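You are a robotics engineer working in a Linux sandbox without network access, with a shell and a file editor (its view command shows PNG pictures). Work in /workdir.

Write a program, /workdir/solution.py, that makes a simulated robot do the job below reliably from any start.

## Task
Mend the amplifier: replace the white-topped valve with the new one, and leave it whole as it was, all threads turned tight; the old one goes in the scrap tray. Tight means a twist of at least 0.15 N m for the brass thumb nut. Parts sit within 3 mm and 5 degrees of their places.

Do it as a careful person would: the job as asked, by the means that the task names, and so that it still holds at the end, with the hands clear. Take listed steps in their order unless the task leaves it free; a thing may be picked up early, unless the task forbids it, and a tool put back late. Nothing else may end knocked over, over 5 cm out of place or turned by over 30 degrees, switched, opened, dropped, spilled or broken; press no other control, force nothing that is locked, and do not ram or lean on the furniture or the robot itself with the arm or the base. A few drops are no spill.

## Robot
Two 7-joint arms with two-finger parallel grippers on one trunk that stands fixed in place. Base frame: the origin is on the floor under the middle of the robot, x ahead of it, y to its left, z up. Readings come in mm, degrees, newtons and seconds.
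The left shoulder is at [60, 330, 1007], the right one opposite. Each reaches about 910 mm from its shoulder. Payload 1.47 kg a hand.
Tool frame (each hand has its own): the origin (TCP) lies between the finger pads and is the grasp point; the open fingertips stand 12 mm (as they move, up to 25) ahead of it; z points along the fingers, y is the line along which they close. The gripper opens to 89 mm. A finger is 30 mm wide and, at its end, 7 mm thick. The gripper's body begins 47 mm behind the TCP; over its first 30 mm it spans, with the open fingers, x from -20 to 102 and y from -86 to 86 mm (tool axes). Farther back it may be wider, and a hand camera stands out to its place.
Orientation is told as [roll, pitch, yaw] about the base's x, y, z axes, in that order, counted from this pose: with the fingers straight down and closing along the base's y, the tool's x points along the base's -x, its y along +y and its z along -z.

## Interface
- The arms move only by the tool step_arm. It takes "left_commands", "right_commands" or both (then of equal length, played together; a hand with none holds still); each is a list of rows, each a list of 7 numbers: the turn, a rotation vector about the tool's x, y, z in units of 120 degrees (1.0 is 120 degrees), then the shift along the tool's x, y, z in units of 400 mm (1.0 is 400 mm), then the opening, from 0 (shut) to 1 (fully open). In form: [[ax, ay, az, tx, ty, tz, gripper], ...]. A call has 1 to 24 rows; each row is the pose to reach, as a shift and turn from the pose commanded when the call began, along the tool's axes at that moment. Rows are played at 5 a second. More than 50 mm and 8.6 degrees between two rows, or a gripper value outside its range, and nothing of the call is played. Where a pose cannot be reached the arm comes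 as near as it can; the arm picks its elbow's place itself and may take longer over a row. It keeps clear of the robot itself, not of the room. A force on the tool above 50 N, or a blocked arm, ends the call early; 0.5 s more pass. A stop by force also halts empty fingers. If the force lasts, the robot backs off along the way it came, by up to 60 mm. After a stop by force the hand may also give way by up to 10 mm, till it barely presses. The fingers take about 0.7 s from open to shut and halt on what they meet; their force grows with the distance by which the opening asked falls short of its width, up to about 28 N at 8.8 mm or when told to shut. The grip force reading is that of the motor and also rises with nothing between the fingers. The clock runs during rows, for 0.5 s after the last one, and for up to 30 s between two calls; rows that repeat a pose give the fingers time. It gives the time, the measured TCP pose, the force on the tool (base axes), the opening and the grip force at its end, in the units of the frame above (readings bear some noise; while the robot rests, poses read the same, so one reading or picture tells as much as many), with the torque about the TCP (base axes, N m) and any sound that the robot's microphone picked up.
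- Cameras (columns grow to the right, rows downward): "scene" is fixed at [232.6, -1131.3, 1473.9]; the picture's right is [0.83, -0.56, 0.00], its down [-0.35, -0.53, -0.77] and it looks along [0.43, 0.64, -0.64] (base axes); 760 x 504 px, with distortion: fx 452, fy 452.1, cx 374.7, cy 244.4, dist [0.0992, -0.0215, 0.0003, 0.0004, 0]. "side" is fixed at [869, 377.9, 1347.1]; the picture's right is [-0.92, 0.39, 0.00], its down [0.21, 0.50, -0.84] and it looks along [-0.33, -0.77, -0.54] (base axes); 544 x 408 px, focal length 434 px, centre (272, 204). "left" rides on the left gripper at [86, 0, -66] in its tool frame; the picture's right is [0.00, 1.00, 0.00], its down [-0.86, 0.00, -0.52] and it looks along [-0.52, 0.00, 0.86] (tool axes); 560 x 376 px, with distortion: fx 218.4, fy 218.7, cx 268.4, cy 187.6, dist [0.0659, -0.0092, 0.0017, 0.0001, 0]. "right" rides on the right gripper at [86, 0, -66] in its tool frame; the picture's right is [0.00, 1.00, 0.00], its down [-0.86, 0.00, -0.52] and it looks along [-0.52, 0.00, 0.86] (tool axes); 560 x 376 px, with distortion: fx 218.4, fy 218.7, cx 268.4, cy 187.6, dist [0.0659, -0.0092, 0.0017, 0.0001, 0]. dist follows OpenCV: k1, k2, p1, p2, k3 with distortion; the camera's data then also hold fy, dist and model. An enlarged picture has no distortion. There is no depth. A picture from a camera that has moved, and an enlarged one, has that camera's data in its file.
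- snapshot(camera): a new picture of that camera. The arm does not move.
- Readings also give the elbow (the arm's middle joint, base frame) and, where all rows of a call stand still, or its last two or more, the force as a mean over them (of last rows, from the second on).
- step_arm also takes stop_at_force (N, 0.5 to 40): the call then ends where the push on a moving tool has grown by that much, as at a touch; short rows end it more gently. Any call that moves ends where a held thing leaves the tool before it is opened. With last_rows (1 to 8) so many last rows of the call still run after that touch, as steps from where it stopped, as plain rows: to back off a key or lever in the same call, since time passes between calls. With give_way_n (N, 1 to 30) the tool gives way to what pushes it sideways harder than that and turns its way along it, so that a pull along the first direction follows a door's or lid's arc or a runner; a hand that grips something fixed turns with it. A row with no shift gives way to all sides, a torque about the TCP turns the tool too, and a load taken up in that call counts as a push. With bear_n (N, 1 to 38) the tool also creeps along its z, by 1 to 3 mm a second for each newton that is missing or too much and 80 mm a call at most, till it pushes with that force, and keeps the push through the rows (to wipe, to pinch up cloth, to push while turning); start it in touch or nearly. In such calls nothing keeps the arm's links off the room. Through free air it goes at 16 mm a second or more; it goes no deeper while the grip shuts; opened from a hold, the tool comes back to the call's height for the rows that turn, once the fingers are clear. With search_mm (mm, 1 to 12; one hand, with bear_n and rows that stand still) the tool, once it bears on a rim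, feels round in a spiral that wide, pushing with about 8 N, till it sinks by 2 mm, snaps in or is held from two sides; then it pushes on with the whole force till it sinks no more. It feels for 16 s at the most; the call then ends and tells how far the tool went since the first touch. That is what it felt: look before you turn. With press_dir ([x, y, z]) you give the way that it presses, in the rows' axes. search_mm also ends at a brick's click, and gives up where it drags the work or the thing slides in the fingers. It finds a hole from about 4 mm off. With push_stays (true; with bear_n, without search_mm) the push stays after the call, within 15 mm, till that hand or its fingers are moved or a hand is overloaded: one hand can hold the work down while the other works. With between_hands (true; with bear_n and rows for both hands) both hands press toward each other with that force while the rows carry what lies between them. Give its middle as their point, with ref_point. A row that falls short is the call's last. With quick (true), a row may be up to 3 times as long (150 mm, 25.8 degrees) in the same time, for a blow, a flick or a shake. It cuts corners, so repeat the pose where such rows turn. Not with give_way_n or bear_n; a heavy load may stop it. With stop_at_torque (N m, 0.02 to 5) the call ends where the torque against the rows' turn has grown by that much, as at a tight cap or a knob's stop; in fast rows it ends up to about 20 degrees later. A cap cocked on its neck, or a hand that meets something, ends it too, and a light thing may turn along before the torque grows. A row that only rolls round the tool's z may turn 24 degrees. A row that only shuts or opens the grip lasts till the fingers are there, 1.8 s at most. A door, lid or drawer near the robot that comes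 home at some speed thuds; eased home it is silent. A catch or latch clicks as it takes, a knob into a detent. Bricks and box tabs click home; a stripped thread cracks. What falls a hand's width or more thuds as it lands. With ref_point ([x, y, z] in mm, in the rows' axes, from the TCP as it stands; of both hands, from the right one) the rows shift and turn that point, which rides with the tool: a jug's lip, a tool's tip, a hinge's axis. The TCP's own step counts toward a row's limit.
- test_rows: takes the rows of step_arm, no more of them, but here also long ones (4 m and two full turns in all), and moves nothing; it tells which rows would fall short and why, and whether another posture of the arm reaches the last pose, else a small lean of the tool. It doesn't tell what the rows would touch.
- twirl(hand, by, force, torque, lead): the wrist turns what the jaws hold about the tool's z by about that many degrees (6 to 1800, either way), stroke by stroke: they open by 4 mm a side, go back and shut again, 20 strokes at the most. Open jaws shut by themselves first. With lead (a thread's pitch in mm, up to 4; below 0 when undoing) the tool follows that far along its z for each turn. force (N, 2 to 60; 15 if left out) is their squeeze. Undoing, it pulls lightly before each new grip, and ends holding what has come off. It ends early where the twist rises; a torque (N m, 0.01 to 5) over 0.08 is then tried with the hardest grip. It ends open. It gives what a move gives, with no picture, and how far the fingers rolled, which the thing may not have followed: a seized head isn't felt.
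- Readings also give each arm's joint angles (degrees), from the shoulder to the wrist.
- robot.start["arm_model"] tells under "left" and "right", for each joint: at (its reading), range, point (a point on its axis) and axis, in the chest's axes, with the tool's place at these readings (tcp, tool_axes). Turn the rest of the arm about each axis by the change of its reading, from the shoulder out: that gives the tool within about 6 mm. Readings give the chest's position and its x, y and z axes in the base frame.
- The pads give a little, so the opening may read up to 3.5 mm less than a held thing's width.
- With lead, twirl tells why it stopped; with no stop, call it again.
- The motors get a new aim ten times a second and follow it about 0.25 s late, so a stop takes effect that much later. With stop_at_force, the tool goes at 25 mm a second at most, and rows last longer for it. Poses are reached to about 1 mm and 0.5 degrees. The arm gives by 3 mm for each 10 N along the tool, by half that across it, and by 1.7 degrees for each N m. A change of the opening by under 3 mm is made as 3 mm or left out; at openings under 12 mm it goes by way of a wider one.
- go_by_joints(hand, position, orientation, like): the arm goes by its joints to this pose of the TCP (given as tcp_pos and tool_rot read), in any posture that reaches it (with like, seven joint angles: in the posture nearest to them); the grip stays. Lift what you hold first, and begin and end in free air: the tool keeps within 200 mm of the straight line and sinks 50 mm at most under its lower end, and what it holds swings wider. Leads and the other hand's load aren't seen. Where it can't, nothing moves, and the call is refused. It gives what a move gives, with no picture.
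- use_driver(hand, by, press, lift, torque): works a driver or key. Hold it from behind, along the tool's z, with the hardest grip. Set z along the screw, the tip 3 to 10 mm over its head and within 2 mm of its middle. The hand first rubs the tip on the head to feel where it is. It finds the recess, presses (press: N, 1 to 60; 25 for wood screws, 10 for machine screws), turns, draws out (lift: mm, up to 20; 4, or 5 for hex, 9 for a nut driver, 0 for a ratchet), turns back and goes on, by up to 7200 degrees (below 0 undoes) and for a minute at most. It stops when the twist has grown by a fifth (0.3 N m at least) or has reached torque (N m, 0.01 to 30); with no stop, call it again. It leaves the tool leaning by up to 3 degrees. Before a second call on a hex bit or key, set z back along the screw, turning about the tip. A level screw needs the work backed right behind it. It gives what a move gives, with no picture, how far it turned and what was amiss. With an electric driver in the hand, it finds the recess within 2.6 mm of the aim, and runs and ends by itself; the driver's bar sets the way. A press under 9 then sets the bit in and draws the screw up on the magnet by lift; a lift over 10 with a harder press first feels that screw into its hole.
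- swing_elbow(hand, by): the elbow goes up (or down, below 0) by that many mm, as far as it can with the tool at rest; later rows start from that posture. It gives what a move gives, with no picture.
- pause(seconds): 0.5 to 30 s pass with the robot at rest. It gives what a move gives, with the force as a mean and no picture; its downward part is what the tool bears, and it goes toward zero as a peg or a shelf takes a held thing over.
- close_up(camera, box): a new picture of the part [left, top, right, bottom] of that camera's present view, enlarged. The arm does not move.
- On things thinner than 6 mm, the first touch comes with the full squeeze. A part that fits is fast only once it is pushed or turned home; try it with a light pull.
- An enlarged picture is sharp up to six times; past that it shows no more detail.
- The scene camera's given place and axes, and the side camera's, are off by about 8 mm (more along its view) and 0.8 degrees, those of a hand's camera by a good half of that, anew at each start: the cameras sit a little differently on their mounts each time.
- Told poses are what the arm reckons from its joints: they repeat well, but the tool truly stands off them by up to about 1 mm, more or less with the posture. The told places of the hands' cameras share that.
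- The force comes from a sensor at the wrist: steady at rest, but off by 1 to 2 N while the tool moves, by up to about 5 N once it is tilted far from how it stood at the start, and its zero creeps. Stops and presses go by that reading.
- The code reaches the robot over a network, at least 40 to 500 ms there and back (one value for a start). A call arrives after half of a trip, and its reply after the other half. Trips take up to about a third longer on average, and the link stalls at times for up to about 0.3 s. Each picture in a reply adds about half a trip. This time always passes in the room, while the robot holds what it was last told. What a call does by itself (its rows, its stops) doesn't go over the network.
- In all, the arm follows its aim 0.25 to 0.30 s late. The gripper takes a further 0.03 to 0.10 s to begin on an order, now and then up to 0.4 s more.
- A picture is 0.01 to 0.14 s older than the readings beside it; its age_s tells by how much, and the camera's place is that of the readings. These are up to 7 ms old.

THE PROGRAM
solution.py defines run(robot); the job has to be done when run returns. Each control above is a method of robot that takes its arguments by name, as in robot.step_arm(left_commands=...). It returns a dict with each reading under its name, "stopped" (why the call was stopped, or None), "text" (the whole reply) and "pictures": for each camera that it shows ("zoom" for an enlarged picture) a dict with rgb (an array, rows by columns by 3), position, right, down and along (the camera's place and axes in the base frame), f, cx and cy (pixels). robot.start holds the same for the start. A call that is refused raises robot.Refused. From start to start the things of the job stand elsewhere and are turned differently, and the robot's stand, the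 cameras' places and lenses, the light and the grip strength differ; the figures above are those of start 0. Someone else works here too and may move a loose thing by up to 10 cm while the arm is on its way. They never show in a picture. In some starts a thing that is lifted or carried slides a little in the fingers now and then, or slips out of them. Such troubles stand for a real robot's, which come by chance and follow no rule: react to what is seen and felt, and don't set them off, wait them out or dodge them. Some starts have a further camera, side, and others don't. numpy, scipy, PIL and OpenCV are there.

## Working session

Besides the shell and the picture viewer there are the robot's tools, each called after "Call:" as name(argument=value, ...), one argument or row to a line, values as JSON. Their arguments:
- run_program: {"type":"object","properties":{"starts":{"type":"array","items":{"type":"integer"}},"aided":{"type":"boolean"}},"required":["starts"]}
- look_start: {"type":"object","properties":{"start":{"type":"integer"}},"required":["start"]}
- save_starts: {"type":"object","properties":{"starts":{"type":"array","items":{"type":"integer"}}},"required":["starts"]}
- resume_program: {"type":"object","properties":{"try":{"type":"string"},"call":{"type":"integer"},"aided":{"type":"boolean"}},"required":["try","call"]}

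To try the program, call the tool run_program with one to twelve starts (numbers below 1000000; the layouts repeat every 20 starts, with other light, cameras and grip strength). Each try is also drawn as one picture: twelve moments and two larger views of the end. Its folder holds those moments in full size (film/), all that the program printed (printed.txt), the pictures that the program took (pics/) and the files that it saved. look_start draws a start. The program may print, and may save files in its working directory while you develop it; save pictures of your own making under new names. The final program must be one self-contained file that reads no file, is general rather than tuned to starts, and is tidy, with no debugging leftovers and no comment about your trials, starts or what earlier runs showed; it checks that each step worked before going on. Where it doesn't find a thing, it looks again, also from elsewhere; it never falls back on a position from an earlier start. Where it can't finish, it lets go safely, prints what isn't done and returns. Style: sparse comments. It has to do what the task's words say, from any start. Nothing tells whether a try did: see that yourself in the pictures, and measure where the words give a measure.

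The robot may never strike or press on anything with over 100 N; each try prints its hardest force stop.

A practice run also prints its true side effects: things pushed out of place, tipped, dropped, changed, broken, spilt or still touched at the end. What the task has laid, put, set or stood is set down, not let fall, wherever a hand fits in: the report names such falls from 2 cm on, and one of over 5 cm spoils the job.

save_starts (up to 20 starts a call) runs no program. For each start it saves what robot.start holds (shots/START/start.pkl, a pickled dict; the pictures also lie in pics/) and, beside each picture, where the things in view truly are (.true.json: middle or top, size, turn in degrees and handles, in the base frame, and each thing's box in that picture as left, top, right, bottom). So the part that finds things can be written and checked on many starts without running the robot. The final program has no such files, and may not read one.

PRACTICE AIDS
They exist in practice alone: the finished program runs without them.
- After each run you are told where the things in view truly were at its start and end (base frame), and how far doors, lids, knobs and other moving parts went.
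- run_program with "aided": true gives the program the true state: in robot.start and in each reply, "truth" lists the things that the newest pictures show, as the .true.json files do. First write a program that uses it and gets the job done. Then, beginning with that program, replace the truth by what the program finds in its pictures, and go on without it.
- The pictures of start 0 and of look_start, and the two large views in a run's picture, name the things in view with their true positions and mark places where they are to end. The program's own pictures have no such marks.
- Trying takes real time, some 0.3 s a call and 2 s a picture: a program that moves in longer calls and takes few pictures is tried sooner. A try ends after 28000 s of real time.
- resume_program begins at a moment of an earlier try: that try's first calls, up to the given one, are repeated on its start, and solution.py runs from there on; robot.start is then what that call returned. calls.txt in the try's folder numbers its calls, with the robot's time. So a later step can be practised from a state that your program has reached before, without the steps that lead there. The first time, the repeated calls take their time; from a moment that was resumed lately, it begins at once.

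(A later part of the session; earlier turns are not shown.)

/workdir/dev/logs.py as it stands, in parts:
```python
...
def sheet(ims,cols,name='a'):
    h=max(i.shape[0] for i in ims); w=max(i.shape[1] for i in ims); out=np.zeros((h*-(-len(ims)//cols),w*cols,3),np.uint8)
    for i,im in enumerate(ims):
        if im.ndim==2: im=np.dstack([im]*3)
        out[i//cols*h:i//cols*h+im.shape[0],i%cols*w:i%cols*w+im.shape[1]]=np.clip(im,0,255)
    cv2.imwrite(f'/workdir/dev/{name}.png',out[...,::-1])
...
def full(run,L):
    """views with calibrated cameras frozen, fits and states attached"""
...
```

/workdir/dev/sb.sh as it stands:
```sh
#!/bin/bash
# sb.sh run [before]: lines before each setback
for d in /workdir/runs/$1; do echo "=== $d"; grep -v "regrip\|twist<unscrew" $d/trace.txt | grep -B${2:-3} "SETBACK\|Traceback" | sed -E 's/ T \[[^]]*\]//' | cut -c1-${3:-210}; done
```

Call:
run_program(
  starts=[20,21,22,23,24,25,26,27,28,29,30,31],
  aided=true,
)

```text
start 20: the program ran to its end; ended at 743 s after 364 calls; force stops 0; side effects: none; picture: runs/021_start20/film.png
truly, at the start (base frame, mm): valve power amplifier middle [706.0, -376.0, 821.0], turned -99.0 degrees; retaining bar middle [666.0, -370.0, 884.0], turned -99.0 degrees; valve middle [672.0, -334.0, 840.0], turned -99.0 degrees; valve middle [516.0, -828.0, 755.0], turned -2.0 degrees; brass thumb nut middle [678.0, -289.0, 897.0], turned -99.0 degrees; brass thumb nut middle [654.0, -451.0, 897.0], turned -99.0 degrees; white-topped valve middle [661.0, -405.0, 840.0], turned -99.0 degrees; poweramp scrap top [627.0, -109.0, 744.0], turned -113.0 degrees; power amplifier presence knob middle [597.0, -478.0, 771.0], turned to 100.0 degrees (shut 0.0, open 270.0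); power amplifier level knob middle [604.0, -433.0, 771.0], turned to 100.0 degrees (shut 0.0, open 270.0)
truly, at the end (base frame, mm): valve power amplifier middle [706.0, -376.0, 821.0], turned -99.0 degrees; retaining bar middle [666.0, -371.0, 884.0], turned -99.0 degrees; valve middle [671.0, -334.0, 840.0], turned -99.0 degrees; valve middle [660.0, -405.0, 840.0], turned -99.0 degrees; brass thumb nut middle [678.0, -289.0, 897.0], turned 54.0 degrees; brass thumb nut middle [654.0, -451.0, 897.0], turned 58.0 degrees; white-topped valve middle [631.0, -112.0, 759.0], turned 32.0 degrees; poweramp scrap top [627.0, -109.0, 744.0], turned -113.0 degrees
truly, parts that move: power amplifier presence knob turns from 0 (shut) to 270 (open) degrees: 100 at the start, 100 to 100 on the way, 100 at the end; power amplifier level knob turns from 0 (shut) to 270 (open) degrees: 100 at the start, 100 to 100 on the way, 100 at the end
done, calls 364

start 21: the program ran to its end; ended at 742 s after 398 calls; force stops 0; side effects: none; picture: runs/021_start21/film.png
truly, at the start (base frame, mm): valve power amplifier middle [405.0, -480.0, 821.0], turned -141.0 degrees; retaining bar middle [380.0, -448.0, 884.0], turned -141.0 degrees; valve middle [408.0, -426.0, 840.0], turned -141.0 degrees; valve middle [191.0, -714.0, 755.0], turned -137.0 degrees; brass thumb nut middle [444.0, -397.0, 897.0], turned -141.0 degrees; brass thumb nut middle [316.0, -500.0, 897.0], turned -141.0 degrees; white-topped valve middle [352.0, -471.0, 840.0], turned -141.0 degrees; poweramp scrap top [659.0, -165.0, 744.0], turned -133.0 degrees; power amplifier level knob middle [291.0, -453.0, 771.0], turned to 100.0 degrees (shut 0.0, open 270.0); power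 amplifier presence knob middle [256.0, -482.0, 771.0], turned to 100.0 degrees (shut 0.0, open 270.0); valve holder middle [250.0, -646.0, 752.0], turned -135.0 degrees; amplifier leaflet middle [636.0, -668.0, 873.0], turned -151.0 degrees
truly, at the end (base frame, mm): valve power amplifier middle [405.0, -479.0, 821.0], turned -141.0 degrees; retaining bar middle [381.0, -448.0, 884.0], turned -141.0 degrees; valve middle [408.0, -426.0, 840.0], turned -141.0 degrees; valve middle [352.0, -471.0, 840.0], turned -140.0 degrees; brass thumb nut middle [443.0, -397.0, 897.0], turned 25.0 degrees; brass thumb nut middle [316.0, -500.0, 897.0], turned 55.0 degrees; white-topped valve middle [657.0, -176.0, 759.0], turned -169.0 degrees; poweramp scrap top [659.0, -165.0, 744.0], turned -133.0 degrees; power amplifier level knob middle [291.0, -453.0, 771.0], turned to 100.0 degrees (shut 0.0, open 270.0); power amplifier presence knob middle [256.0, -482.0, 771.0], turned to 100.0 degrees (shut 0.0, open 270.0)
truly, parts that move: power amplifier level knob turns from 0 (shut) to 270 (open) degrees: 100 at the start, 100 to 100 on the way, 100 at the end; power amplifier presence knob turns from 0 (shut) to 270 (open) degrees: 100 at the start, 100 to 100 on the way, 100 at the end
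Setback: the stripe on the new valve was not seen
Setback: the stripe on the new valve was not seen
Setback: the stripe on the new valve was not seen
Setback: the first nut is no longer in its place
done, calls 398

start 22: the program ran to its end; ended at 340 s after 167 calls; force stops 0; side effects: none; picture: runs/021_start22/film.png
truly, at the start (base frame, mm): valve power amplifier middle [694.0, -275.0, 821.0], turned -82.0 degrees; retaining bar middle [654.0, -280.0, 884.0], turned -82.0 degrees; valve middle [650.0, -245.0, 840.0], turned -82.0 degrees; valve middle [664.0, -617.0, 761.0], turned 49.0 degrees; brass thumb nut middle [643.0, -199.0, 897.0], turned -82.0 degrees; brass thumb nut middle [665.0, -362.0, 897.0], turned -82.0 degrees; white-topped valve middle [659.0, -316.0, 840.0], turned -82.0 degrees; poweramp scrap top [631.0, 65.0, 744.0], turned -76.0 degrees; scrap tray middle [631.0, 65.0, 755.0], turned -76.0 degrees
truly, at the end (base frame, mm): valve power amplifier middle [694.0, -275.0, 821.0], turned -82.0 degrees; retaining bar middle [569.0, -810.0, 746.0], turned -90.0 degrees; valve middle [650.0, -245.0, 840.0], turned -82.0 degrees; valve middle [664.0, -617.0, 761.0], turned 49.0 degrees; brass thumb nut middle [670.0, -48.0, 746.0], turned 28.0 degrees; brass thumb nut middle [730.0, -492.0, 746.0], turned -144.0 degrees; white-topped valve middle [638.0, 63.0, 759.0], turned 68.0 degrees; poweramp scrap top [631.0, 65.0, 744.0], turned -76.0 degrees; scrap tray middle [631.0, 65.0, 755.0], turned -76.0 degrees
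truly, parts that move: power amplifier level knob turns from 0 (shut) to 270 (open) degrees: 100 at the start, 100 to 100 on the way, 100 at the end; power amplifier presence knob turns from 0 (shut) to 270 (open) degrees: 100 at the start, 100 to 100 on the way, 100 at the end
Setback: no hand can bring the new valve where it belongs
Setback: no hand can bring the new valve where it belongs
Setback: no hand can bring the new valve where it belongs
Setback: no hand can bring the new valve where it belongs
Not done from: plug in the new valve

start 23: the program ran to its end; ended at 379 s after 187 calls; force stops 0; side effects: none; picture: runs/021_start23/film.png
truly, at the start (base frame, mm): valve power amplifier middle [681.0, -246.0, 821.0], turned -93.0 degrees; retaining bar middle [641.0, -244.0, 884.0], turned -93.0 degrees; valve middle [643.0, -208.0, 840.0], turned -93.0 degrees; valve middle [603.0, -633.0, 755.0], turned -93.0 degrees; brass thumb nut middle [645.0, -162.0, 897.0], turned -93.0 degrees; brass thumb nut middle [637.0, -326.0, 897.0], turned -93.0 degrees; white-topped valve middle [639.0, -280.0, 840.0], turned -93.0 degrees; poweramp scrap top [624.0, 204.0, 744.0], turned -68.0 degrees; power amplifier level knob middle [585.0, -313.0, 771.0], turned to 100.0 degrees (shut 0.0, open 270.0); power amplifier presence knob middle [583.0, -358.0, 771.0], turned to 100.0 degrees (shut 0.0, open 270.0)
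truly, at the end (base frame, mm): valve power amplifier middle [681.0, -246.0, 821.0], turned -93.0 degrees; retaining bar middle [569.0, -810.0, 746.0], turned 90.0 degrees; valve middle [643.0, -208.0, 840.0], turned -93.0 degrees; valve middle [603.0, -633.0, 755.0], turned -93.0 degrees; brass thumb nut middle [651.0, -9.0, 746.0], turned -43.0 degrees; brass thumb nut middle [739.0, -494.0, 746.0], turned -99.0 degrees; white-topped valve middle [632.0, 206.0, 759.0], turned 90.0 degrees; poweramp scrap top [624.0, 204.0, 744.0], turned -68.0 degrees; scrap tray middle [624.0, 204.0, 755.0], turned -68.0 degrees
truly, parts that move: power amplifier level knob turns from 0 (shut) to 270 (open) degrees: 100 at the start, 100 to 100 on the way, 100 at the end; power amplifier presence knob turns from 0 (shut) to 270 (open) degrees: 100 at the start, 100 to 100 on the way, 100 at the end
Setback: the right hand did not get where it was sent
Setback: the first nut was not found
Setback: there is no free way for the right hand
Setback: there is no free way for the right hand
Setback: there is no free way for the right hand
Setback: there is no free way for the right hand
Not done from: plug in the new valve

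start 24: the program ran to its end; ended at 671 s after 353 calls; force stops 0; side effects: none; picture: runs/021_start24/film.png
truly, at the start (base frame, mm): valve power amplifier middle [661.0, 7.0, 821.0], turned -92.0 degrees; retaining bar middle [621.0, 8.0, 884.0], turned -92.0 degrees; valve middle [622.0, 44.0, 840.0], turned -92.0 degrees; valve middle [576.0, -383.0, 755.0], turned -176.0 degrees; brass thumb nut middle [623.0, 90.0, 897.0], turned -92.0 degrees; brass thumb nut middle [618.0, -74.0, 897.0], turned -92.0 degrees; white-topped valve middle [620.0, -28.0, 840.0], turned -92.0 degrees; poweramp scrap top [625.0, 262.0, 744.0], turned -90.0 degrees; scrap tray middle [625.0, 262.0, 755.0], turned -90.0 degrees; power amplifier presence knob middle [565.0, -108.0, 771.0], turned to 100.0 degrees (shut 0.0, open 270.0); power amplifier level knob middle [567.0, -63.0, 771.0], turned to 100.0 degrees (shut 0.0, open 270.0)
truly, at the end (base frame, mm): valve power amplifier middle [661.0, 7.0, 821.0], turned -92.0 degrees; retaining bar middle [621.0, 7.0, 884.0], turned -92.0 degrees; valve middle [622.0, 44.0, 840.0], turned -92.0 degrees; valve middle [619.0, -28.0, 840.0], turned -92.0 degrees; brass thumb nut middle [623.0, 90.0, 897.0], turned 30.0 degrees; brass thumb nut middle [618.0, -74.0, 897.0], turned 70.0 degrees; white-topped valve middle [629.0, 259.0, 759.0], turned -81.0 degrees; poweramp scrap top [625.0, 262.0, 744.0], turned -90.0 degrees
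truly, parts that move: power amplifier presence knob turns from 0 (shut) to 270 (open) degrees: 100 at the start, 100 to 100 on the way, 100 at the end; power amplifier level knob turns from 0 (shut) to 270 (open) degrees: 100 at the start, 100 to 100 on the way, 100 at the end
done, calls 353

start 25: the program ran to its end; ended at 761 s after 399 calls; force stops 0; side effects: none; picture: runs/021_start25/film.png
truly, at the start (base frame, mm): valve power amplifier middle [667.0, -226.0, 821.0], turned -111.0 degrees; retaining bar middle [630.0, -211.0, 884.0], turned -111.0 degrees; valve middle [643.0, -178.0, 840.0], turned -111.0 degrees; valve middle [755.0, -505.0, 755.0], turned 176.0 degrees; brass thumb nut middle [659.0, -135.0, 897.0], turned -111.0 degrees; brass thumb nut middle [600.0, -288.0, 897.0], turned -111.0 degrees; white-topped valve middle [617.0, -245.0, 840.0], turned -111.0 degrees; poweramp scrap top [619.0, 146.0, 744.0], turned -99.0 degrees; scrap tray middle [619.0, 146.0, 755.0], turned -99.0 degrees
truly, at the end (base frame, mm): valve power amplifier middle [667.0, -226.0, 821.0], turned -111.0 degrees; retaining bar middle [630.0, -211.0, 884.0], turned -111.0 degrees; valve middle [643.0, -178.0, 840.0], turned -111.0 degrees; valve middle [616.0, -245.0, 840.0], turned -112.0 degrees; brass thumb nut middle [659.0, -135.0, 897.0], turned 27.0 degrees; brass thumb nut middle [600.0, -288.0, 897.0], turned 98.0 degrees; white-topped valve middle [625.0, 134.0, 759.0], turned -116.0 degrees; poweramp scrap top [619.0, 146.0, 744.0], turned -99.0 degrees; power amplifier presence knob middle [539.0, -301.0, 771.0], turned to 100.0 degrees (shut 0.0, open 270.0); power amplifier level knob middle [555.0, -260.0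, 771.0], turned to 100.0 degrees (shut 0.0, open 270.0)
truly, parts that move: power amplifier level knob turns from 0 (shut) to 270 (open) degrees: 100 at the start, 100 to 100 on the way, 100 at the end; power amplifier presence knob turns from 0 (shut) to 270 (open) degrees: 100 at the start, 100 to 100 on the way, 100 at the end
Setback: the stripe on the new valve was not seen
Setback: the stripe on the new valve was not seen
Setback: the stripe on the new valve was not seen
done, calls 399

start 26: the program ran to its end; ended at 639 s after 332 calls; force stops 0; side effects: none; picture: runs/021_start26/film.png
truly, at the start (base frame, mm): valve power amplifier middle [696.0, 86.0, 821.0], turned -104.0 degrees; retaining bar middle [657.0, 96.0, 884.0], turned -104.0 degrees; valve middle [666.0, 131.0, 840.0], turned -104.0 degrees; valve middle [556.0, -219.0, 755.0], turned -54.0 degrees; brass thumb nut middle [677.0, 176.0, 897.0], turned -104.0 degrees; brass thumb nut middle [637.0, 16.0, 897.0], turned -104.0 degrees; white-topped valve middle [648.0, 61.0, 840.0], turned -104.0 degrees; poweramp scrap top [630.0, 399.0, 744.0], turned -92.0 degrees; power amplifier presence knob middle [578.0, -5.0, 771.0], turned to 100.0 degrees (shut 0.0, open 270.0); power amplifier level knob middle [589.0, 39.0, 771.0], turned to 100.0 degrees (shut 0.0, open 270.0)
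truly, at the end (base frame, mm): valve power amplifier middle [696.0, 86.0, 821.0], turned -104.0 degrees; retaining bar middle [658.0, 96.0, 884.0], turned -104.0 degrees; valve middle [666.0, 131.0, 840.0], turned -104.0 degrees; valve middle [648.0, 61.0, 840.0], turned -103.0 degrees; brass thumb nut middle [677.0, 176.0, 897.0], turned 55.0 degrees; brass thumb nut middle [637.0, 16.0, 897.0], turned 44.0 degrees; white-topped valve middle [626.0, 394.0, 759.0], turned 36.0 degrees; poweramp scrap top [630.0, 399.0, 744.0], turned -92.0 degrees
truly, parts that move: power amplifier presence knob turns from 0 (shut) to 270 (open) degrees: 100 at the start, 100 to 100 on the way, 100 at the end; power amplifier level knob turns from 0 (shut) to 270 (open) degrees: 100 at the start, 100 to 100 on the way, 100 at the end
done, calls 332

start 27: the program ran to its end; ended at 694 s after 361 calls; force stops 0; side effects: none; picture: runs/021_start27/film.png
truly, at the start (base frame, mm): valve power amplifier middle [662.0, 187.0, 821.0], turned -76.0 degrees; retaining bar middle [623.0, 177.0, 884.0], turned -76.0 degrees; valve middle [615.0, 212.0, 840.0], turned -76.0 degrees; valve middle [565.0, -18.0, 755.0], turned 127.0 degrees; brass thumb nut middle [603.0, 257.0, 897.0], turned -76.0 degrees; brass thumb nut middle [643.0, 98.0, 897.0], turned -76.0 degrees; white-topped valve middle [632.0, 142.0, 840.0], turned -76.0 degrees; poweramp scrap top [613.0, 539.0, 744.0], turned -93.0 degrees; scrap tray middle [613.0, 539.0, 755.0], turned -93.0 degrees
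truly, at the end (base frame, mm): valve power amplifier middle [662.0, 187.0, 821.0], turned -76.0 degrees; retaining bar middle [623.0, 177.0, 884.0], turned -77.0 degrees; valve middle [615.0, 212.0, 840.0], turned -76.0 degrees; valve middle [632.0, 142.0, 840.0], turned -76.0 degrees; brass thumb nut middle [604.0, 257.0, 897.0], turned -99.0 degrees; brass thumb nut middle [643.0, 98.0, 897.0], turned 120.0 degrees; white-topped valve middle [618.0, 533.0, 759.0], turned 50.0 degrees; poweramp scrap top [613.0, 539.0, 744.0], turned -93.0 degrees
truly, parts that move: power amplifier level knob turns from 0 (shut) to 270 (open) degrees: 100 at the start, 100 to 100 on the way, 100 at the end; power amplifier presence knob turns from 0 (shut) to 270 (open) degrees: 100 at the start, 100 to 100 on the way, 100 at the end
done, calls 361

start 28: the program ran to its end; ended at 757 s after 400 calls; force stops 0; side effects: none; picture: runs/021_start28/film.png
truly, at the start (base frame, mm): valve power amplifier middle [672.0, -141.0, 821.0], turned -110.0 degrees; retaining bar middle [634.0, -127.0, 884.0], turned -110.0 degrees; valve middle [647.0, -93.0, 840.0], turned -110.0 degrees; valve middle [528.0, -462.0, 755.0], turned 44.0 degrees; brass thumb nut middle [662.0, -50.0, 897.0], turned -110.0 degrees; brass thumb nut middle [607.0, -204.0, 897.0], turned -110.0 degrees; white-topped valve middle [622.0, -161.0, 840.0], turned -110.0 degrees; poweramp scrap top [656.0, 310.0, 744.0], turned -69.0 degrees; power amplifier presence knob middle [546.0, -220.0, 771.0], turned to 100.0 degrees (shut 0.0, open 270.0); power amplifier level knob middle [561.0, -177.0, 771.0], turned to 100.0 degrees (shut 0.0, open 270.0); valve holder middle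 [617.0, -373.0, 752.0], turned -83.0 degrees
truly, at the end (base frame, mm): valve power amplifier middle [672.0, -141.0, 821.0], turned -110.0 degrees; retaining bar middle [635.0, -126.0, 884.0], turned -110.0 degrees; valve middle [646.0, -93.0, 840.0], turned -110.0 degrees; valve middle [622.0, -161.0, 840.0], turned -107.0 degrees; brass thumb nut middle [662.0, -50.0, 897.0], turned -23.0 degrees; brass thumb nut middle [607.0, -204.0, 897.0], turned 51.0 degrees; white-topped valve middle [660.0, 317.0, 759.0], turned 134.0 degrees; poweramp scrap top [656.0, 310.0, 744.0], turned -69.0 degrees; power amplifier presence knob middle [546.0, -220.0, 771.0], turned to 100.0 degrees (shut 0.0, open 270.0)
truly, parts that move: power amplifier presence knob turns from 0 (shut) to 270 (open) degrees: 100 at the start, 100 to 100 on the way, 100 at the end; power amplifier level knob turns from 0 (shut) to 270 (open) degrees: 100 at the start, 100 to 100 on the way, 100 at the end
Setback: the new valve is no longer in its place
Setback: the stripe on the new valve was not seen
Setback: the stripe on the new valve was not seen
done, calls 400

start 29: the program ran to its end; ended at 656 s after 334 calls; force stops 0; side effects: none; picture: runs/021_start29/film.png
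truly, at the start (base frame, mm): valve power amplifier middle [579.0, -430.0, 821.0], turned -115.0 degrees; retaining bar middle [543.0, -413.0, 884.0], turned -115.0 degrees; valve middle [558.0, -381.0, 840.0], turned -115.0 degrees; valve middle [458.0, -657.0, 755.0], turned 140.0 degrees; brass thumb nut middle [578.0, -339.0, 897.0], turned -115.0 degrees; brass thumb nut middle [508.0, -487.0, 897.0], turned -115.0 degrees; white-topped valve middle [528.0, -446.0, 840.0], turned -115.0 degrees; poweramp scrap top [893.0, -92.0, 744.0], turned -124.0 degrees; power amplifier level knob middle [465.0, -456.0, 771.0], turned to 100.0 degrees (shut 0.0, open 270.0); power amplifier presence knob middle [446.0, -497.0, 771.0], turned to 100.0 degrees (shut 0.0, open 270.0); valve holder middle [362.0, -575.0, 752.0], turned -107.0 degrees
truly, at the end (base frame, mm): valve power amplifier middle [579.0, -430.0, 821.0], turned -115.0 degrees; retaining bar middle [544.0, -413.0, 884.0], turned -115.0 degrees; valve middle [558.0, -381.0, 840.0], turned -115.0 degrees; valve middle [527.0, -446.0, 840.0], turned -116.0 degrees; brass thumb nut middle [578.0, -339.0, 897.0], turned 75.0 degrees; brass thumb nut middle [508.0, -487.0, 897.0], turned 26.0 degrees; white-topped valve middle [897.0, -93.0, 759.0], turned -102.0 degrees; poweramp scrap top [893.0, -92.0, 744.0], turned -124.0 degrees; power amplifier level knob middle [465.0, -456.0, 771.0], turned to 100.0 degrees (shut 0.0, open 270.0); power amplifier presence knob middle [446.0, -497.0, 771.0], turned to 100.0 degrees (shut 0.0, open 270.0)
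truly, parts that move: power amplifier level knob turns from 0 (shut) to 270 (open) degrees: 100 at the start, 100 to 100 on the way, 100 at the end; power amplifier presence knob turns from 0 (shut) to 270 (open) degrees: 100 at the start, 100 to 100 on the way, 100 at the end
done, calls 334

start 30: the program ran to its end; ended at 821 s after 376 calls; force stops 0; side effects: none; picture: runs/021_start30/film.png
truly, at the start (base frame, mm): valve power amplifier middle [732.0, -383.0, 821.0], turned -75.0 degrees; retaining bar middle [694.0, -394.0, 884.0], turned -75.0 degrees; valve middle [684.0, -359.0, 840.0], turned -75.0 degrees; valve middle [647.0, -677.0, 761.0], turned 128.0 degrees; brass thumb nut middle [672.0, -315.0, 897.0], turned -75.0 degrees; brass thumb nut middle [715.0, -473.0, 897.0], turned -75.0 degrees; white-topped valve middle [703.0, -428.0, 840.0], turned -75.0 degrees; poweramp scrap top [647.0, 64.0, 744.0], turned -81.0 degrees; scrap tray middle [647.0, 64.0, 755.0], turned -81.0 degrees
truly, at the end (base frame, mm): valve power amplifier middle [732.0, -383.0, 821.0], turned -75.0 degrees; retaining bar middle [693.0, -393.0, 884.0], turned -75.0 degrees; valve middle [684.0, -359.0, 840.0], turned -75.0 degrees; valve middle [703.0, -428.0, 840.0], turned -74.0 degrees; brass thumb nut middle [672.0, -315.0, 897.0], turned 65.0 degrees; brass thumb nut middle [715.0, -473.0, 897.0], turned 85.0 degrees; white-topped valve middle [654.0, 65.0, 759.0], turned -105.0 degrees; poweramp scrap top [647.0, 64.0, 744.0], turned -81.0 degrees
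truly, parts that move: power amplifier level knob turns from 0 (shut) to 270 (open) degrees: 100 at the start, 100 to 100 on the way, 100 at the end; power amplifier presence knob turns from 0 (shut) to 270 (open) degrees: 100 at the start, 100 to 100 on the way, 100 at the end
Setback: the fingers met something beside the bar
done, calls 376

start 31: the program ran to its end; ended at 981 s after 440 calls; force stops 0; side effects: none; picture: runs/021_start31/film.png
truly, at the start (base frame, mm): valve power amplifier middle [678.0, 70.0, 821.0], turned -48.0 degrees; retaining bar middle [648.0, 43.0, 884.0], turned -48.0 degrees; valve middle [624.0, 70.0, 840.0], turned -48.0 degrees; valve middle [531.0, -219.0, 755.0], turned 7.0 degrees; brass thumb nut middle [594.0, 105.0, 897.0], turned -48.0 degrees; brass thumb nut middle [703.0, -18.0, 897.0], turned -48.0 degrees; white-topped valve middle [672.0, 16.0, 840.0], turned -48.0 degrees; poweramp scrap top [643.0, 463.0, 744.0], turned -61.0 degrees; power amplifier level knob middle [657.0, -45.0, 771.0], turned to 100.0 degrees (shut 0.0, open 270.0)
truly, at the end (base frame, mm): valve power amplifier middle [678.0, 70.0, 821.0], turned -49.0 degrees; retaining bar middle [649.0, 42.0, 884.0], turned -49.0 degrees; valve middle [624.0, 70.0, 840.0], turned -49.0 degrees; valve middle [672.0, 16.0, 840.0], turned -50.0 degrees; brass thumb nut middle [594.0, 104.0, 897.0], turned 117.0 degrees; brass thumb nut middle [702.0, -18.0, 897.0], turned -41.0 degrees; white-topped valve middle [641.0, 470.0, 759.0], turned -25.0 degrees; poweramp scrap top [643.0, 463.0, 744.0], turned -61.0 degrees
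truly, parts that move: power amplifier level knob turns from 0 (shut) to 270 (open) degrees: 100 at the start, 100 to 100 on the way, 100 at the end; power amplifier presence knob turns from 0 (shut) to 270 (open) degrees: 100 at the start, 100 to 100 on the way, 100 at the end
done, calls 440
```

```bash
cd /workdir; dev/sb.sh '021_start2[1358]' 4 190 | head -90
```

```text
=== /workdir/runs/021_start21
# stripe None False err [ 0.3 -0.3 -0.3] yaw 175.8/108.0 tilt 0.5/0
205 402 step_ r glide<travel<face<look<read_stripe<key_in_ho [238.3 -718.6 821.5] [-41.9 60.7 -145.8] F [-0.1 0.2 -0.5] o 43.6  
# fit new valve reach 7 sup 0.99 moved [-0.2  0.4 -0. ] err [ 0.1  0.2 -0.3] yaw 175.8/108.0 tilt 0.9/0 0.1s
# stripe None False err [ 0.1  0.2 -0.3] yaw 175.8/108.0 tilt 0.9/0
# SETBACK the stripe on the new valve was not seen
--
# stripe None False err [ 0.4 -0.3 -0.3] yaw 175.8/108.0 tilt 0.6/0
223 427 step_ r glide<travel<face<look<read_stripe<key_in_ho [259.1 -713.9 833.1] [-25.9 55.0 -112.1] F [-0.2 0.5 -0.3] o 55.6  
# fit new valve reach 7 sup 0.98 moved [-0.5  0.3 -0. ] err [-0.1 -0.  -0.3] yaw 175.8/108.0 tilt 0.6/0 0.1s
# stripe None False err [-0.1 -0.  -0.3] yaw 175.8/108.0 tilt 0.6/0
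# SETBACK the stripe on the new valve was not seen
--
240 450 step_ r glide<travel<face<look<read_stripe [198.0 -692.9 897.4] [-47.9 48.5 164.0] F [-0.4 0.1 0.2] o 67.6  
241 452 go_by r travel<face<look<read_stripe<key_in_holder<p [272.9 -713.6 827.6] [-48.1 48.5 -126.3] F [-0.2 0.5 -0.3] o 67.6  
# fit new valve reach 7 sup 0.97 moved [-0.1  0.4 -0. ] err [ 0.   0.1 -0.3] yaw 175.8/108.0 tilt 0.9/0 0.1s
# stripe None False err [ 0.   0.1 -0.3] yaw 175.8/108.0 tilt 0.9/0
# SETBACK the stripe on the new valve was not seen
--
342 636 go_by r travel<take<fetch<screw_on [288.8 -791.8 971.1] [-0.3 -0.3 105.0] F [-0.1 0.1 -0.3] o 34.0  
343 638 step_ r glide<travel<take<fetch<screw_on [291.7 -789.1 811.2] [0.1 0.0 104.9] F [-0.1 -0.2 0.1] o 34.0  
344 639 step_ r set_jaws<take<fetch<screw_on [291.9 -789.2 811.5] [0.1 0.0 104.9] F [0.1 -0.2 0.1] o 34.0  
# fit first nut reach 7 sup 0.01 moved [ 5.3 -2.1  0. ] err [-42.3  64.4   0.5] yaw 15.0/-92.0 tilt 0.0/0 0.1s
# SETBACK the first nut is no longer in its place
=== /workdir/runs/021_start23
# route first nut 3.1 ('right', 'lean 0', array([ 0., -0., 26.]), 'goal', array([ 730., -490.,  740.]), 'tilt 0') 0.0s
78 177 step_ r glide<travel<carry<lay [637.8 -324.7 996.9] [0.0 -0.1 -30.9] F [0.2 0.1 -0.1] o 24.1  
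79 178 step_ r glide<travel<carry<lay [638.1 -324.3 1031.7] [0.1 0.0 -30.9] F [0.2 0.2 -0.3] o 24.1  
80 182 go_by r travel<carry<lay<store<unscrew [729.7 -487.0 814.9] [0.0 0.0 137.7] F [0.1 0.6 -0.2] o 0.0  stopped (right hand): the held thing left the tool
# SETBACK the right hand did not get where it was sent
--
83 188 go_by r travel<face<find<store<unscrew [691.8 -498.8 939.3] [0.1 31.0 -163.3] F [0.0 1.0 0.5] o 33.9  
85 194 go_by r travel<face<find<store<unscrew [648.5 -489.3 957.8] [-4.9 1.3 15.4] F [0.2 0.3 0.1] o 33.9  
87 200 go_by r travel<face<find<store<unscrew [737.8 -365.5 1016.2] [14.4 4.4 -128.9] F [0.3 0.5 0.5] o 33.9  
89 203 go_by r travel<face<find<store<unscrew [682.9 -599.6 1016.3] [-14.7 4.5 101.9] F [0.1 0.6 0.5] o 33.9  
# SETBACK the first nut was not found
--
# let go ('old valve', 'err [-7.8 -1.6  0.3] yaw 82.9/90.0 tilt 91.3/92')
# fit old valve reach 20 sup 0.78 moved [13.4  1.1  0.3] err [ 5.6 -0.5  0.6] yaw 82.9/90.0 tilt 91.3/92 0.3s
# ===== plug in the new valve
# route new valve 1.4 ('right', 'lean 35', array([-14.,   0.,  25.]), 'goal', array([ 605., -484.,  800.]), 'tilt 0') 0.1s
# SETBACK there is no free way for the right hand
180 368 step_ r set_jaws<recover [570.7 211.4 821.3] [0.1 -52.3 -7.4] F [0.7 2.0 1.0] o 55.6  
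181 370 step_ r glide<recover [547.1 214.1 840.0] [0.1 -52.3 -7.4] F [0.6 1.8 0.9] o 55.6  
# route new valve 1.4 ('right', 'lean 35', array([-14.,   0.,  25.]), 'goal', array([ 605., -484.,  800.]), 'tilt 0') 0.1s
# SETBACK there is no free way for the right hand
182 372 step_ r set_jaws<recover [547.3 214.0 839.8] [0.1 -52.3 -7.4] F [0.6 1.8 0.9] o 67.5  
183 373 step_ r glide<recover [524.1 217.6 857.6] [0.1 -52.3 -7.4] F [0.6 1.9 0.9] o 67.5  
# route new valve 1.4 ('right', 'lean 35', array([-14.,   0.,  25.]), 'goal', array([ 605., -484.,  800.]), 'tilt 0') 0.1s
# SETBACK there is no free way for the right hand
184 375 step_ r set_jaws<recover [524.4 217.5 857.4] [0.1 -52.3 -7.4] F [0.6 1.8 0.9] o 79.4  
185 376 step_ r glide<recover [501.0 219.9 876.0] [0.1 -52.3 -7.4] F [0.6 1.9 1.0] o 79.4  
# route new valve 1.4 ('right', 'lean 35', array([-14.,   0.,  25.]), 'goal', array([ 605., -484.,  800.]), 'tilt 0') 0.1s
# SETBACK there is no free way for the right hand
=== /workdir/runs/021_start25
201 385 go_by r travel<face<look<read_stripe<key_in_holder<p [575.2 -456.0 941.1] [10.3 60.3 179.2] F [-0.4 0.1 0.2] o 43.7  
202 386 step_ r glide<travel<face<look<read_stripe<key_in_ho [574.7 -455.6 831.1] [10.3 60.3 179.3] F [-0.4 0.2 0.4] o 43.7  
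# fit new valve reach 7 sup 0.97 moved [-0.7  1.4 -0. ] err [-1.  -0.1 -0.3] yaw 79.4/71.0 tilt 0.6/0 0.1s
# stripe None False err [-1.  -0.1 -0.3] yaw 79.4/71.0 tilt 0.6/0
# SETBACK the stripe on the new valve was not seen
--
225 425 go_by r travel<face<look<read_stripe<key_in_holder<p [581.5 -457.8 951.8] [5.3 50.8 174.9] F [-0.2 0.1 0.0] o 55.5  
226 426 step_ r glide<travel<face<look<read_stripe<key_in_ho [581.6 -457.5 841.4] [5.3 50.8 175.0] F [-0.2 0.0 0.2] o 55.5  
# fit new valve reach 7 sup 0.94 moved [-0.3  1.2 -0. ] err [-0.5  0.  -0.3] yaw 79.4/71.0 tilt 0.5/0 0.1s
# stripe None False err [-0.5  0.  -0.3] yaw 79.4/71.0 tilt 0.5/0
# SETBACK the stripe on the new valve was not seen
--
246 462 go_by r travel<face<look<read_stripe<key_in_holder<p [657.6 -422.8 1011.8] [2.3 40.9 72.7] F [0.0 0.3 0.1] o 67.7  
247 463 step_ r glide<travel<face<look<read_stripe<key_in_ho [657.7 -424.1 850.6] [2.4 41.0 72.8] F [-0.2 0.2 0.0] o 67.7  
# fit new valve reach 7 sup 0.97 moved [ 1.3  1.9 -0. ] err [ 1.1  0.7 -0.3] yaw 79.4/71.0 tilt 0.8/0 0.1s
# stripe None False err [ 1.1  0.7 -0.3] yaw 79.4/71.0 tilt 0.8/0
# SETBACK the stripe on the new valve was not seen
=== /workdir/runs/021_start28
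161 328 go_by r travel<take<fetch<stand<plug_in [509.3 -436.4 846.7] [-0.7 -26.0 -52.3] F [0.0 0.1 -0.4] o 58.5  
162 329 step_ r glide<travel<take<fetch<stand<plug_in [508.2 -436.1 811.2] [-0.5 -26.1 -52.0] F [-0.1 0.0 -0.6] o 58.5  
163 330 step_ r set_jaws<take<fetch<stand<plug_in [508.1 -436.2 811.2] [-0.4 -26.1 -52.0] F [0.0 0.0 -0.5] o 43.2  
# fit new valve reach 7 sup 0.58 moved [ 0.5  3.6 -0.1] err [0.6 3.5 0.1] yaw 15.0/44.0 tilt 91.2/92 0.2s
# SETBACK the new valve is no longer in its place
--
214 423 go_by r travel<face<look<read_stripe<key_in_holder<p [554.8 -416.6 991.0] [10.0 60.3 167.8] F [0.1 0.4 -0.7] o 42.9  
215 424 step_ r glide<travel<face<look<read_stripe<key_in_ho [554.2 -345.9 830.2] [10.1 60.3 167.9] F [0.1 0.0 -0.9] o 42.9  
# fit new valve reach 7 sup 0.97 moved [ 0.4 -1.2  0. ] err [ 0.9 -0.4 -0.2] yaw 86.5/-163.0 tilt 0.3/0 0.1s
# stripe None False err [ 0.9 -0.4 -0.2] yaw 86.5/-163.0 tilt 0.3/0
# SETBACK the stripe on the new valve was not seen
--
237 461 go_by r travel<face<look<read_stripe<key_in_holder<p [490.8 -350.2 911.8] [5.3 50.6 164.1] F [0.4 -0.4 -0.7] o 54.9  
238 463 step_ r glide<travel<face<look<read_stripe<key_in_ho [561.3 -350.7 841.3] [5.4 50.7 163.9] F [0.1 -0.1 -0.4] o 54.9  
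# fit new valve reach 7 sup 0.95 moved [ 0.2 -1.1  0. ] err [ 0.7 -0.3 -0.2] yaw 86.5/-163.0 tilt 0.3/0 0.1s
# stripe None False err [ 0.7 -0.3 -0.2] yaw 86.5/-163.0 tilt 0.3/0
# SETBACK the stripe on the new valve was not seen
```

```bash
cd /workdir && grep -n "stripe" runs/021_start21/trace.txt | grep "^[0-9]*:#" | head -3 | cut -c1-150; python - <<'E'
import sys; sys.path.insert(0,'dev')
from logs import *; import lib as L
ims=[]
for run in ('021_start21','021_start28'):
    V=[v for v in full(run,L) if 'read_stripe' in v.stack][:6]
    for v in V:
        im=v.rgb.copy(); im[v.clear==0]=im[v.clear==0]//2+np.uint8([0,60,0])
        ims.append(cv2.putText(cv2.resize(im,None,fx=.55,fy=.55),'%d'%v.n,(5,20),0,.6,(255,255,0),2))
sheet(ims,4)
E
```

```text
220:# stripe None False err [-0.1 -0.9 -0.2] yaw 175.8/108.0 tilt 0.4/0
224:# stripe None False err [-0.  -0.  -0.3] yaw 175.8/108.0 tilt 0.6/0
227:# stripe None False err [ 0.1 -0.  -0.3] yaw 175.8/108.0 tilt 0.5/0
```

View /workdir/dev/a.png

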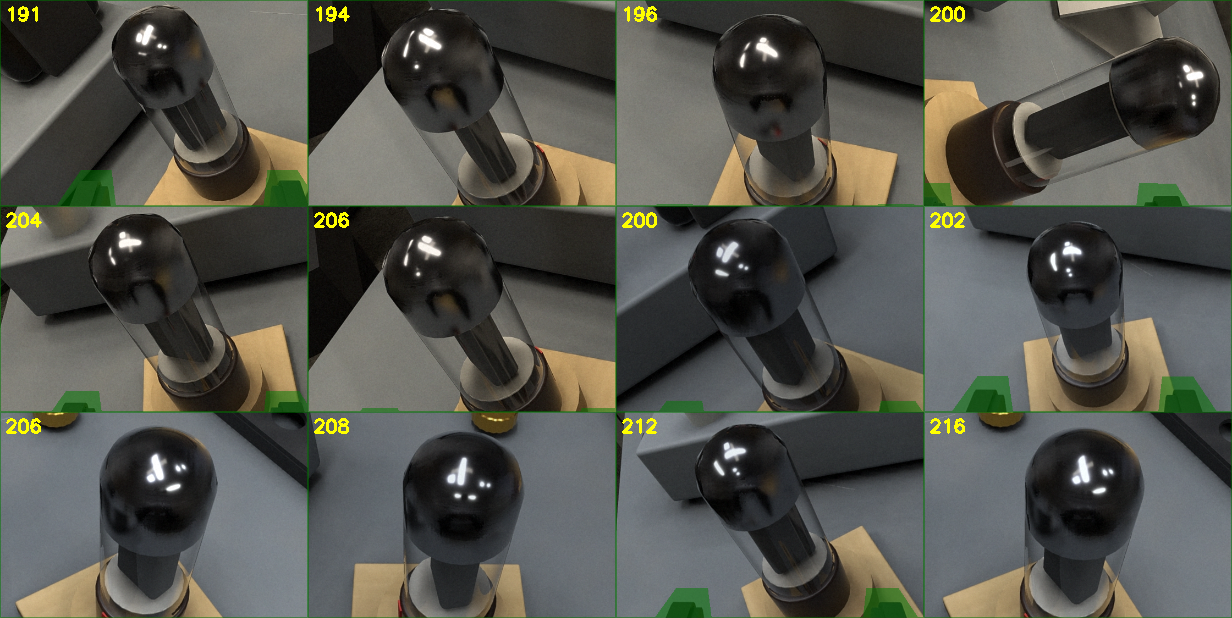

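```bash
cd /workdir && cat dev/mock.py | head -120; cat dev/opt_x.py | head -20
```

```text
"""kinematic mock: checks logic and planning, not vision"""
import sys,time,pickle,traceback; sys.path.insert(0,'/workdir/dev')
import numpy as np, lib as L; from lib import *
LAY=pickle.load(open('/workdir/dev/lay2.pkl','rb'))
def stack():
    f=sys._getframe(1); o=[]
    while f: o.append(f.f_code.co_name); f=f.f_back
    return o
class Mock:
    class Refused(Exception): pass
    def __init__(s,n):
        s.start=pickle.load(open(f'/workdir/shots/{n%20}/start.pkl','rb')); s.o={k:v for k,v in s.start.items() if k!='pictures'}; s.n=0; s.turned=0; s.hook=lambda *a:None; s.log=[]
    def put(s,h,T,q=None):
        H=s.H[h]
        if q is None:
            q,c=H.chain.solve(T[None]); q=q[0]
            if c[0]==np.inf: s.log.append('unreach@'+'<'.join(stack()[4:7]))
        s.o[h+'_tcp_pos']=pos(T).tolist(); s.o[h+'_tool_rot']=Rotation.from_matrix((T@DOWN)[:3,:3]).as_euler('xyz',degrees=True).tolist(); s.o[h+'_joint angles']=list(q); s.T[h]=T
    def go_by_joints(s,hand,position,orientation,like):
        T=shift(position); T[:3,:3]=Rotation.from_euler('xyz',orientation,degrees=True).as_matrix()@DOWN[:3,:3]; s.put(hand,T,like); s.n+=1
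        return s.reply(hand,None)
    def reply(s,h,stopped):
        return dict(s.o,stopped=s.hook(s,h,stack()) or stopped,text='heard: snap' if 'press_home' in stack() else '')
    def step_arm(s,**k):
        h='left' if 'left_commands' in k else 'right'; rows=np.array(k[h+'_commands']); st=stack(); s.n+=1; stopped=None
        d=np.diff(np.vstack([np.zeros(7),rows]),axis=0)
        assert len(rows)<=24 and np.linalg.norm(d[:,3:6],axis=1).max()*400<=50 and rows[:,6].max()<=1, st
        for a,b in zip(np.vstack([np.zeros(7),rows]),rows):
            v=rotvec(inv(turn(a[:3]*120))@turn(b[:3]*120)); assert np.linalg.norm(v)<=8.6 or (np.linalg.norm(v[:2])<.7 and abs(v[2])<=24),(v,st)
        r=rows[-1]; T=s.T[h]@shift(r[3:6]*400)@turn(r[:3]*120); s.o[h+'_wrist_torque']=[0,0,.3*('tighten' in st)]
        if 'stop_at_force' in k:
            if 'undo' in st:
                s.turned+=1
                if 'unscrew' not in st or s.turned%3: T,stopped=s.T[h],'force'
            elif 'lay' in st: T,stopped=up(8)@T,'force'
            elif 'touch' in st: T,stopped=up(7)@T,'force'
            elif 'take' not in st: T,stopped=s.T[h],'force'
        if 'stop_at_torque' in k and min(n.height for n in s.w.nuts if gap(n.pose,T)<60)<.3: stopped='torque'; T=s.T[h]@shift(rows[2,3:6]*400)@turn(rows[2,:3]*120)
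        s.put(h,T)
        if r[6]>0: s.o[h+'_opening']=r[6]*JAWS
        elif s.H[h].jaws>0: s.o[h+'_opening']=min((t for t in s.w.things if hasattr(t,'width') and t.offset is not None),key=lambda t:gap(t.pose@up(10*isinstance(t,Nut)),T@up(15))).width
        return s.reply(h,stopped)
    def picture(s,c):
        p=dict(s.start['pictures'][c]); p['rgb']=p['rgb']*0; s.n+=1
        if c in s.T:
            C=s.T[c]@CAMERA; p.update(position=pos(C),right=C[:3,0],down=C[:3,1],along=C[:3,2])
        return p
    def snapshot(s,camera): return dict(pictures={camera:s.picture(camera)})
    def close_up(s,camera,box): return dict(pictures=dict(zoom=s.picture(camera)))
real_seek,real_over=L.seek,L.overhead
def setup(n):
    R=Mock(n); w=Repair(R); R.w=w; R.H={h.name:h for h in w.hands}; R.T={h.name:h.pose for h in w.hands}; l=LAY[n%20]
    F=lambda p,d=0:flat(p[0],p[1],BENCH,p[2]+d)
    R.true={w.amp:F(l['amp'],-90),w.tray:F(l['tray'],90),w.holder:F(l['holder']),w.new:F(l['new'],-90)@w.new.resting}
    def seek(views,patches,yaws,*a,**k):
        for t,T in R.true.items():
            if t.patches is patches: return flat(*pos(T)[:2],BENCH,azimuth(T[:3,2]) if isinstance(t,Valve) else yaw_of(T)),.9
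        return real_seek(views,patches,yaws,*a,**k)
    L.seek=seek; L.overhead=lambda views,*a,**k:real_over([v for v in views if v.rgb.any()],*a,**k)
    def fit(t,v,reach):
        if t in R.true and t.parent is None:
            return (R.true[t],.9) if gap(R.true[t],t.pose)<reach+8 else (t.pose,.1)
        return t.pose,.9
    Thing.fit=fit; Valve.stripe=lambda t,v:0. if t.keyed or abs(wrap(yaw_of(t.pose)-yaw_of(w.amp.pose)))<5 or getattr(t,'seen',0) else setattr(t,'seen',1) or 37.*n%360
    def cal(s,h,*a):
        h.set_jaws(JAWS); p=apply(s.amp.pose,[[0,0,110]])[0]
        assert sum(h.face(p,230,25,azimuth(p-h.chain.shoulder)+d) for d in(-120,-40,40,120))>2
        h.calibrated=s.amp.sure=True; s.amp.put(R.true[s.amp])
    Workshop.calibrate=cal; Repair.whiteness=lambda s,k:k[1,3]
    lift=Workshop.lift
    def lift2(h,t,*a): R.true.pop(t,None); R.log.append('%s%s%.0f'%(t.name[0],h.name[0].upper(),slant(inv(inv(t.pose)@h.pose)@DOWN))); lift(w,h,t,*a)
    w.lift=lift2
    return R,w
def go(n,prep=None):
    R,w=setup(n); t0=time.time()
    if prep: prep(R,w)
    try:
        for name,step in w.steps(): w.attempt(step)
        res='ok'
    except Setback as e: res='FAILED %s: %s'%(name,e)
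    except Exception: res='CRASH '+name+traceback.format_exc()[-700:]
    print(n,res,R.n,'calls %.0fs'%(time.time()-t0),*R.log,flush=True)
if __name__=='__main__':
    for n in sys.argv[1:] or range(20): go(int(n))
HAND='left'; CENTRE=[682,142,0]
TRIALS=[('st',0,0,0),('give',0,0,0),('st',0,-1.5,0),('give',0,-1.5,0),('st',0,1.5,0),('give',0,1.5,0),('st',1,0,0),('give',1,0,0)]
```

```bash
cd /workdir && dev/sb.sh '021_start30' 6 190; grep -A8 SETBACK runs/021_start30/trace.txt | sed -E 's/ T \[[^]]*\]//' | cut -c1-180;  grep "fit new valve\|fit valve hol" runs/021_start22/trace.txt | cut -c1-160; grep -B1 -A3 "plug in" runs/021_start22/trace.txt | cut -c1-160;  for s in 20 21 24 25 26 27 28 29 30 31; do echo -n "$s: "; grep -A30 "press_home" runs/021_start$s/trace.txt | grep "press<press_home\|fit new\|# stripe" | sed -E 's/.*press_home[a-z_<]* \[[^ ]* [^ ]* ([^]]*)\].* F (\[[^]]*\]).*bear_n.: ([0-9]*).*/\3N z\1/; s/# fit new.*sup ([0-9.]*).*tilt (.*) 0.*/s\1 t\2/; s/# stripe (-?[0-9]*\.?[0-9]?)[0-9]* .*yaw (.*) tilt.*/stripe \1 \2/' | tr '\n' ' ' | cut -c1-200; echo; done
```

```text
=== /workdir/runs/021_start30
230 502 go_by r travel<take<fetch<refit_bar [610.8 -130.4 881.2] [0.0 -0.1 -90.2] F [0.5 0.0 0.0] o 43.2  
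231 504 step_ r glide<travel<take<fetch<refit_bar [610.4 -129.7 810.4] [-0.1 -0.1 -90.4] F [0.3 -0.3 -0.1] o 43.2  
232 505 step_ r set_jaws<take<fetch<refit_bar [610.5 -129.8 810.7] [0.0 -0.1 -90.4] F [0.6 0.0 0.0] o 58.0  
# fit bar reach 7 sup 0.83 moved [-0.   0.3  0. ] err [ 0.9 -0.1  0. ] yaw 89.8/90.0 tilt 0.0/0 0.4s
234 507 step_ r glide<take<fetch<refit_bar [610.7 -129.8 806.6] [0.0 -0.1 -90.4] F [0.7 0.3 -0.1] o 58.0  
235 510 step_ r glide<take<fetch<refit_bar [611.2 -130.1 773.5] [-0.1 -0.1 -90.3] F [0.2 -0.1 0.8] o 58.4 {'_force': 6} stopped in row 2 (right hand): force
# SETBACK the fingers met something beside the bar
# SETBACK the fingers met something beside the bar
236 511 step_ r set_jaws<recover [611.1 -130.1 773.4] [-0.1 -0.1 -90.3] F [0.3 -0.2 -0.2] o 70.4  
237 513 step_ r glide<recover [610.9 -130.6 803.3] [-0.1 -0.1 -90.3] F [0.8 -0.3 -0.4] o 70.4  
238 517 go_by r travel<face<find<fetch<refit_bar [571.8 -123.3 939.2] [0.3 31.3 170.3] F [0.7 0.4 -0.3] o 70.4  
240 523 go_by r travel<face<identify<find<fetch<refit_bar [480.6 -134.8 841.2] [-0.2 31.1 -90.2] F [0.3 -0.4 0.5] o 70.4  
# fit bar reach 14 sup 0.30 moved [-2.8 -5.3  0. ] err [-101.9   34.6    0. ] yaw 167.1/90.0 tilt 0.0/0 0.3s
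# fit bar reach 3 sup 0.30 moved [-0. -0.  0.] err [-101.9   34.6    0. ] yaw 167.2/90.0 tilt 0.0/0 0.1s
242 525 step_ r glide<travel<face<identify<find<fetch [523.0 -168.4 840.9] [-0.2 31.1 -90.2] F [0.1 -0.4 0.3] o 70.4  
# fit bar reach 14 sup 0.26 moved [-0.  17.5  0. ] err [-57.1  24.4   0. ] yaw -135.8/90.0 tilt 0.0/0 0.3s
# fit valve holder reach 14 sup 0.93 moved [-2.5 -5.5  0. ] err [-0.5 -0.5  0. ] yaw 170.3/-99.0 tilt 0.0/0 0.2s
# fit valve holder reach 3 sup 0.94 moved [0. 0. 0.] err [-0.5 -0.5  0. ] yaw 170.3/-99.0 tilt 0.0/0 0.2s
# fit new valve reach 14 sup 0.28 moved [11.2 16.9 -0.3] err [  37.7 -167.5  -85. ] yaw -75.0/-82.0 tilt 91.3/0 0.3s
# fit new valve reach 14 sup 0.25 moved [ 7.8 16.5  0.3] err [  34.3 -168.   -84.4] yaw 105.0/-82.0 tilt 91.3/0 0.2s
# fit new valve reach 3 sup 0.28 moved [ 2.6  0.3 -0.1] err [  40.3 -167.2  -85.1] yaw -75.0/-82.0 tilt 91.3/0 0.2s
# fit new valve reach 14 sup 0.18 moved [10.4 16.  -0.3] err [  96.9 -162.5  -85. ] yaw -75.0/-82.0 tilt 91.3/0 0.3s
# fit new valve reach 14 sup 0.16 moved [ 7.3 14.2  0.2] err [  93.8 -164.3  -84.5] yaw 105.0/-82.0 tilt 91.3/0 0.3s
# fit new valve reach 3 sup 0.18 moved [ 2.4  0.2 -0.1] err [  99.3 -162.4  -85.1] yaw -75.0/-82.0 tilt 91.3/0 0.2s
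# fit new valve reach 14 sup 0.69 moved [-3.9 -7.4  0.8] err [-0.4  0.1 -4.9] yaw -56.7/49.0 tilt 86.4/81 2.1s
# fit new valve reach 14 sup 0.53 moved [-10.6 -12.2   4.4] err [-7.1 -4.7 -1.3] yaw -59.6/49.0 tilt 91.5/81 2.1s
# fit new valve reach 3 sup 0.78 moved [-0.1 -0.2  1.6] err [-0.5 -0.1 -3.3] yaw -56.3/49.0 tilt 83.8/81 0.9s
# fit old valve reach 20 sup 0.79 moved [ 8.4 -2.1  0.2] err [0.4 0.3 0.5] yaw 74.3/68.0 tilt 91.3/91 0.3s
# ===== plug in the new valve
# route new valve inf None 0.0s
# route new valve inf None 0.0s
# SETBACK no hand can bring the new valve where it belongs
20: 10N z890.7 30N z883.8 1N z883.8 s0.97 t0.2/1 stripe -0.5 -98.6/-99.0 

21: 10N z878.6 30N z872.1 1N z872.4 s0.95 t0.2/1 stripe 0.3 -140.6/-140.0 

24: 10N z878.6 30N z871.5 1N z872.4 s0.98 t0.5/1 stripe 0.0 -91.6/-92.0 

25: 10N z878.3 30N z872.1 1N z872.2 s0.93 t0.5/1 stripe -1.4 -110.6/-112.0 

26: 10N z879.9 30N z873.7 1N z873.5 s0.97 t0.5/0 stripe 0.6 -104.4/-104.0 

27: 10N z879.0 30N z872.5 1N z873.0 s0.99 t0.6/1 stripe -0.5 -76.2/-76.0 

28: 10N z878.3 30N z871.9 1N z872.1 s0.96 t0.2/1 stripe 2.3 -109.5/-107.0 

29: 10N z878.3 30N z872.1 1N z872.2 s0.93 t0.5/1 stripe -0.5 -115.2/-116.0 

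30: 10N z880.4 30N z873.5 1N z873.9 s0.95 t0.4/1 stripe 0.7 -74.8/-74.0 

31: 10N z879.2 30N z872.7 1N z872.9 s0.97 t0.3/1 stripe -0.9 -48.7/-50.0 
```

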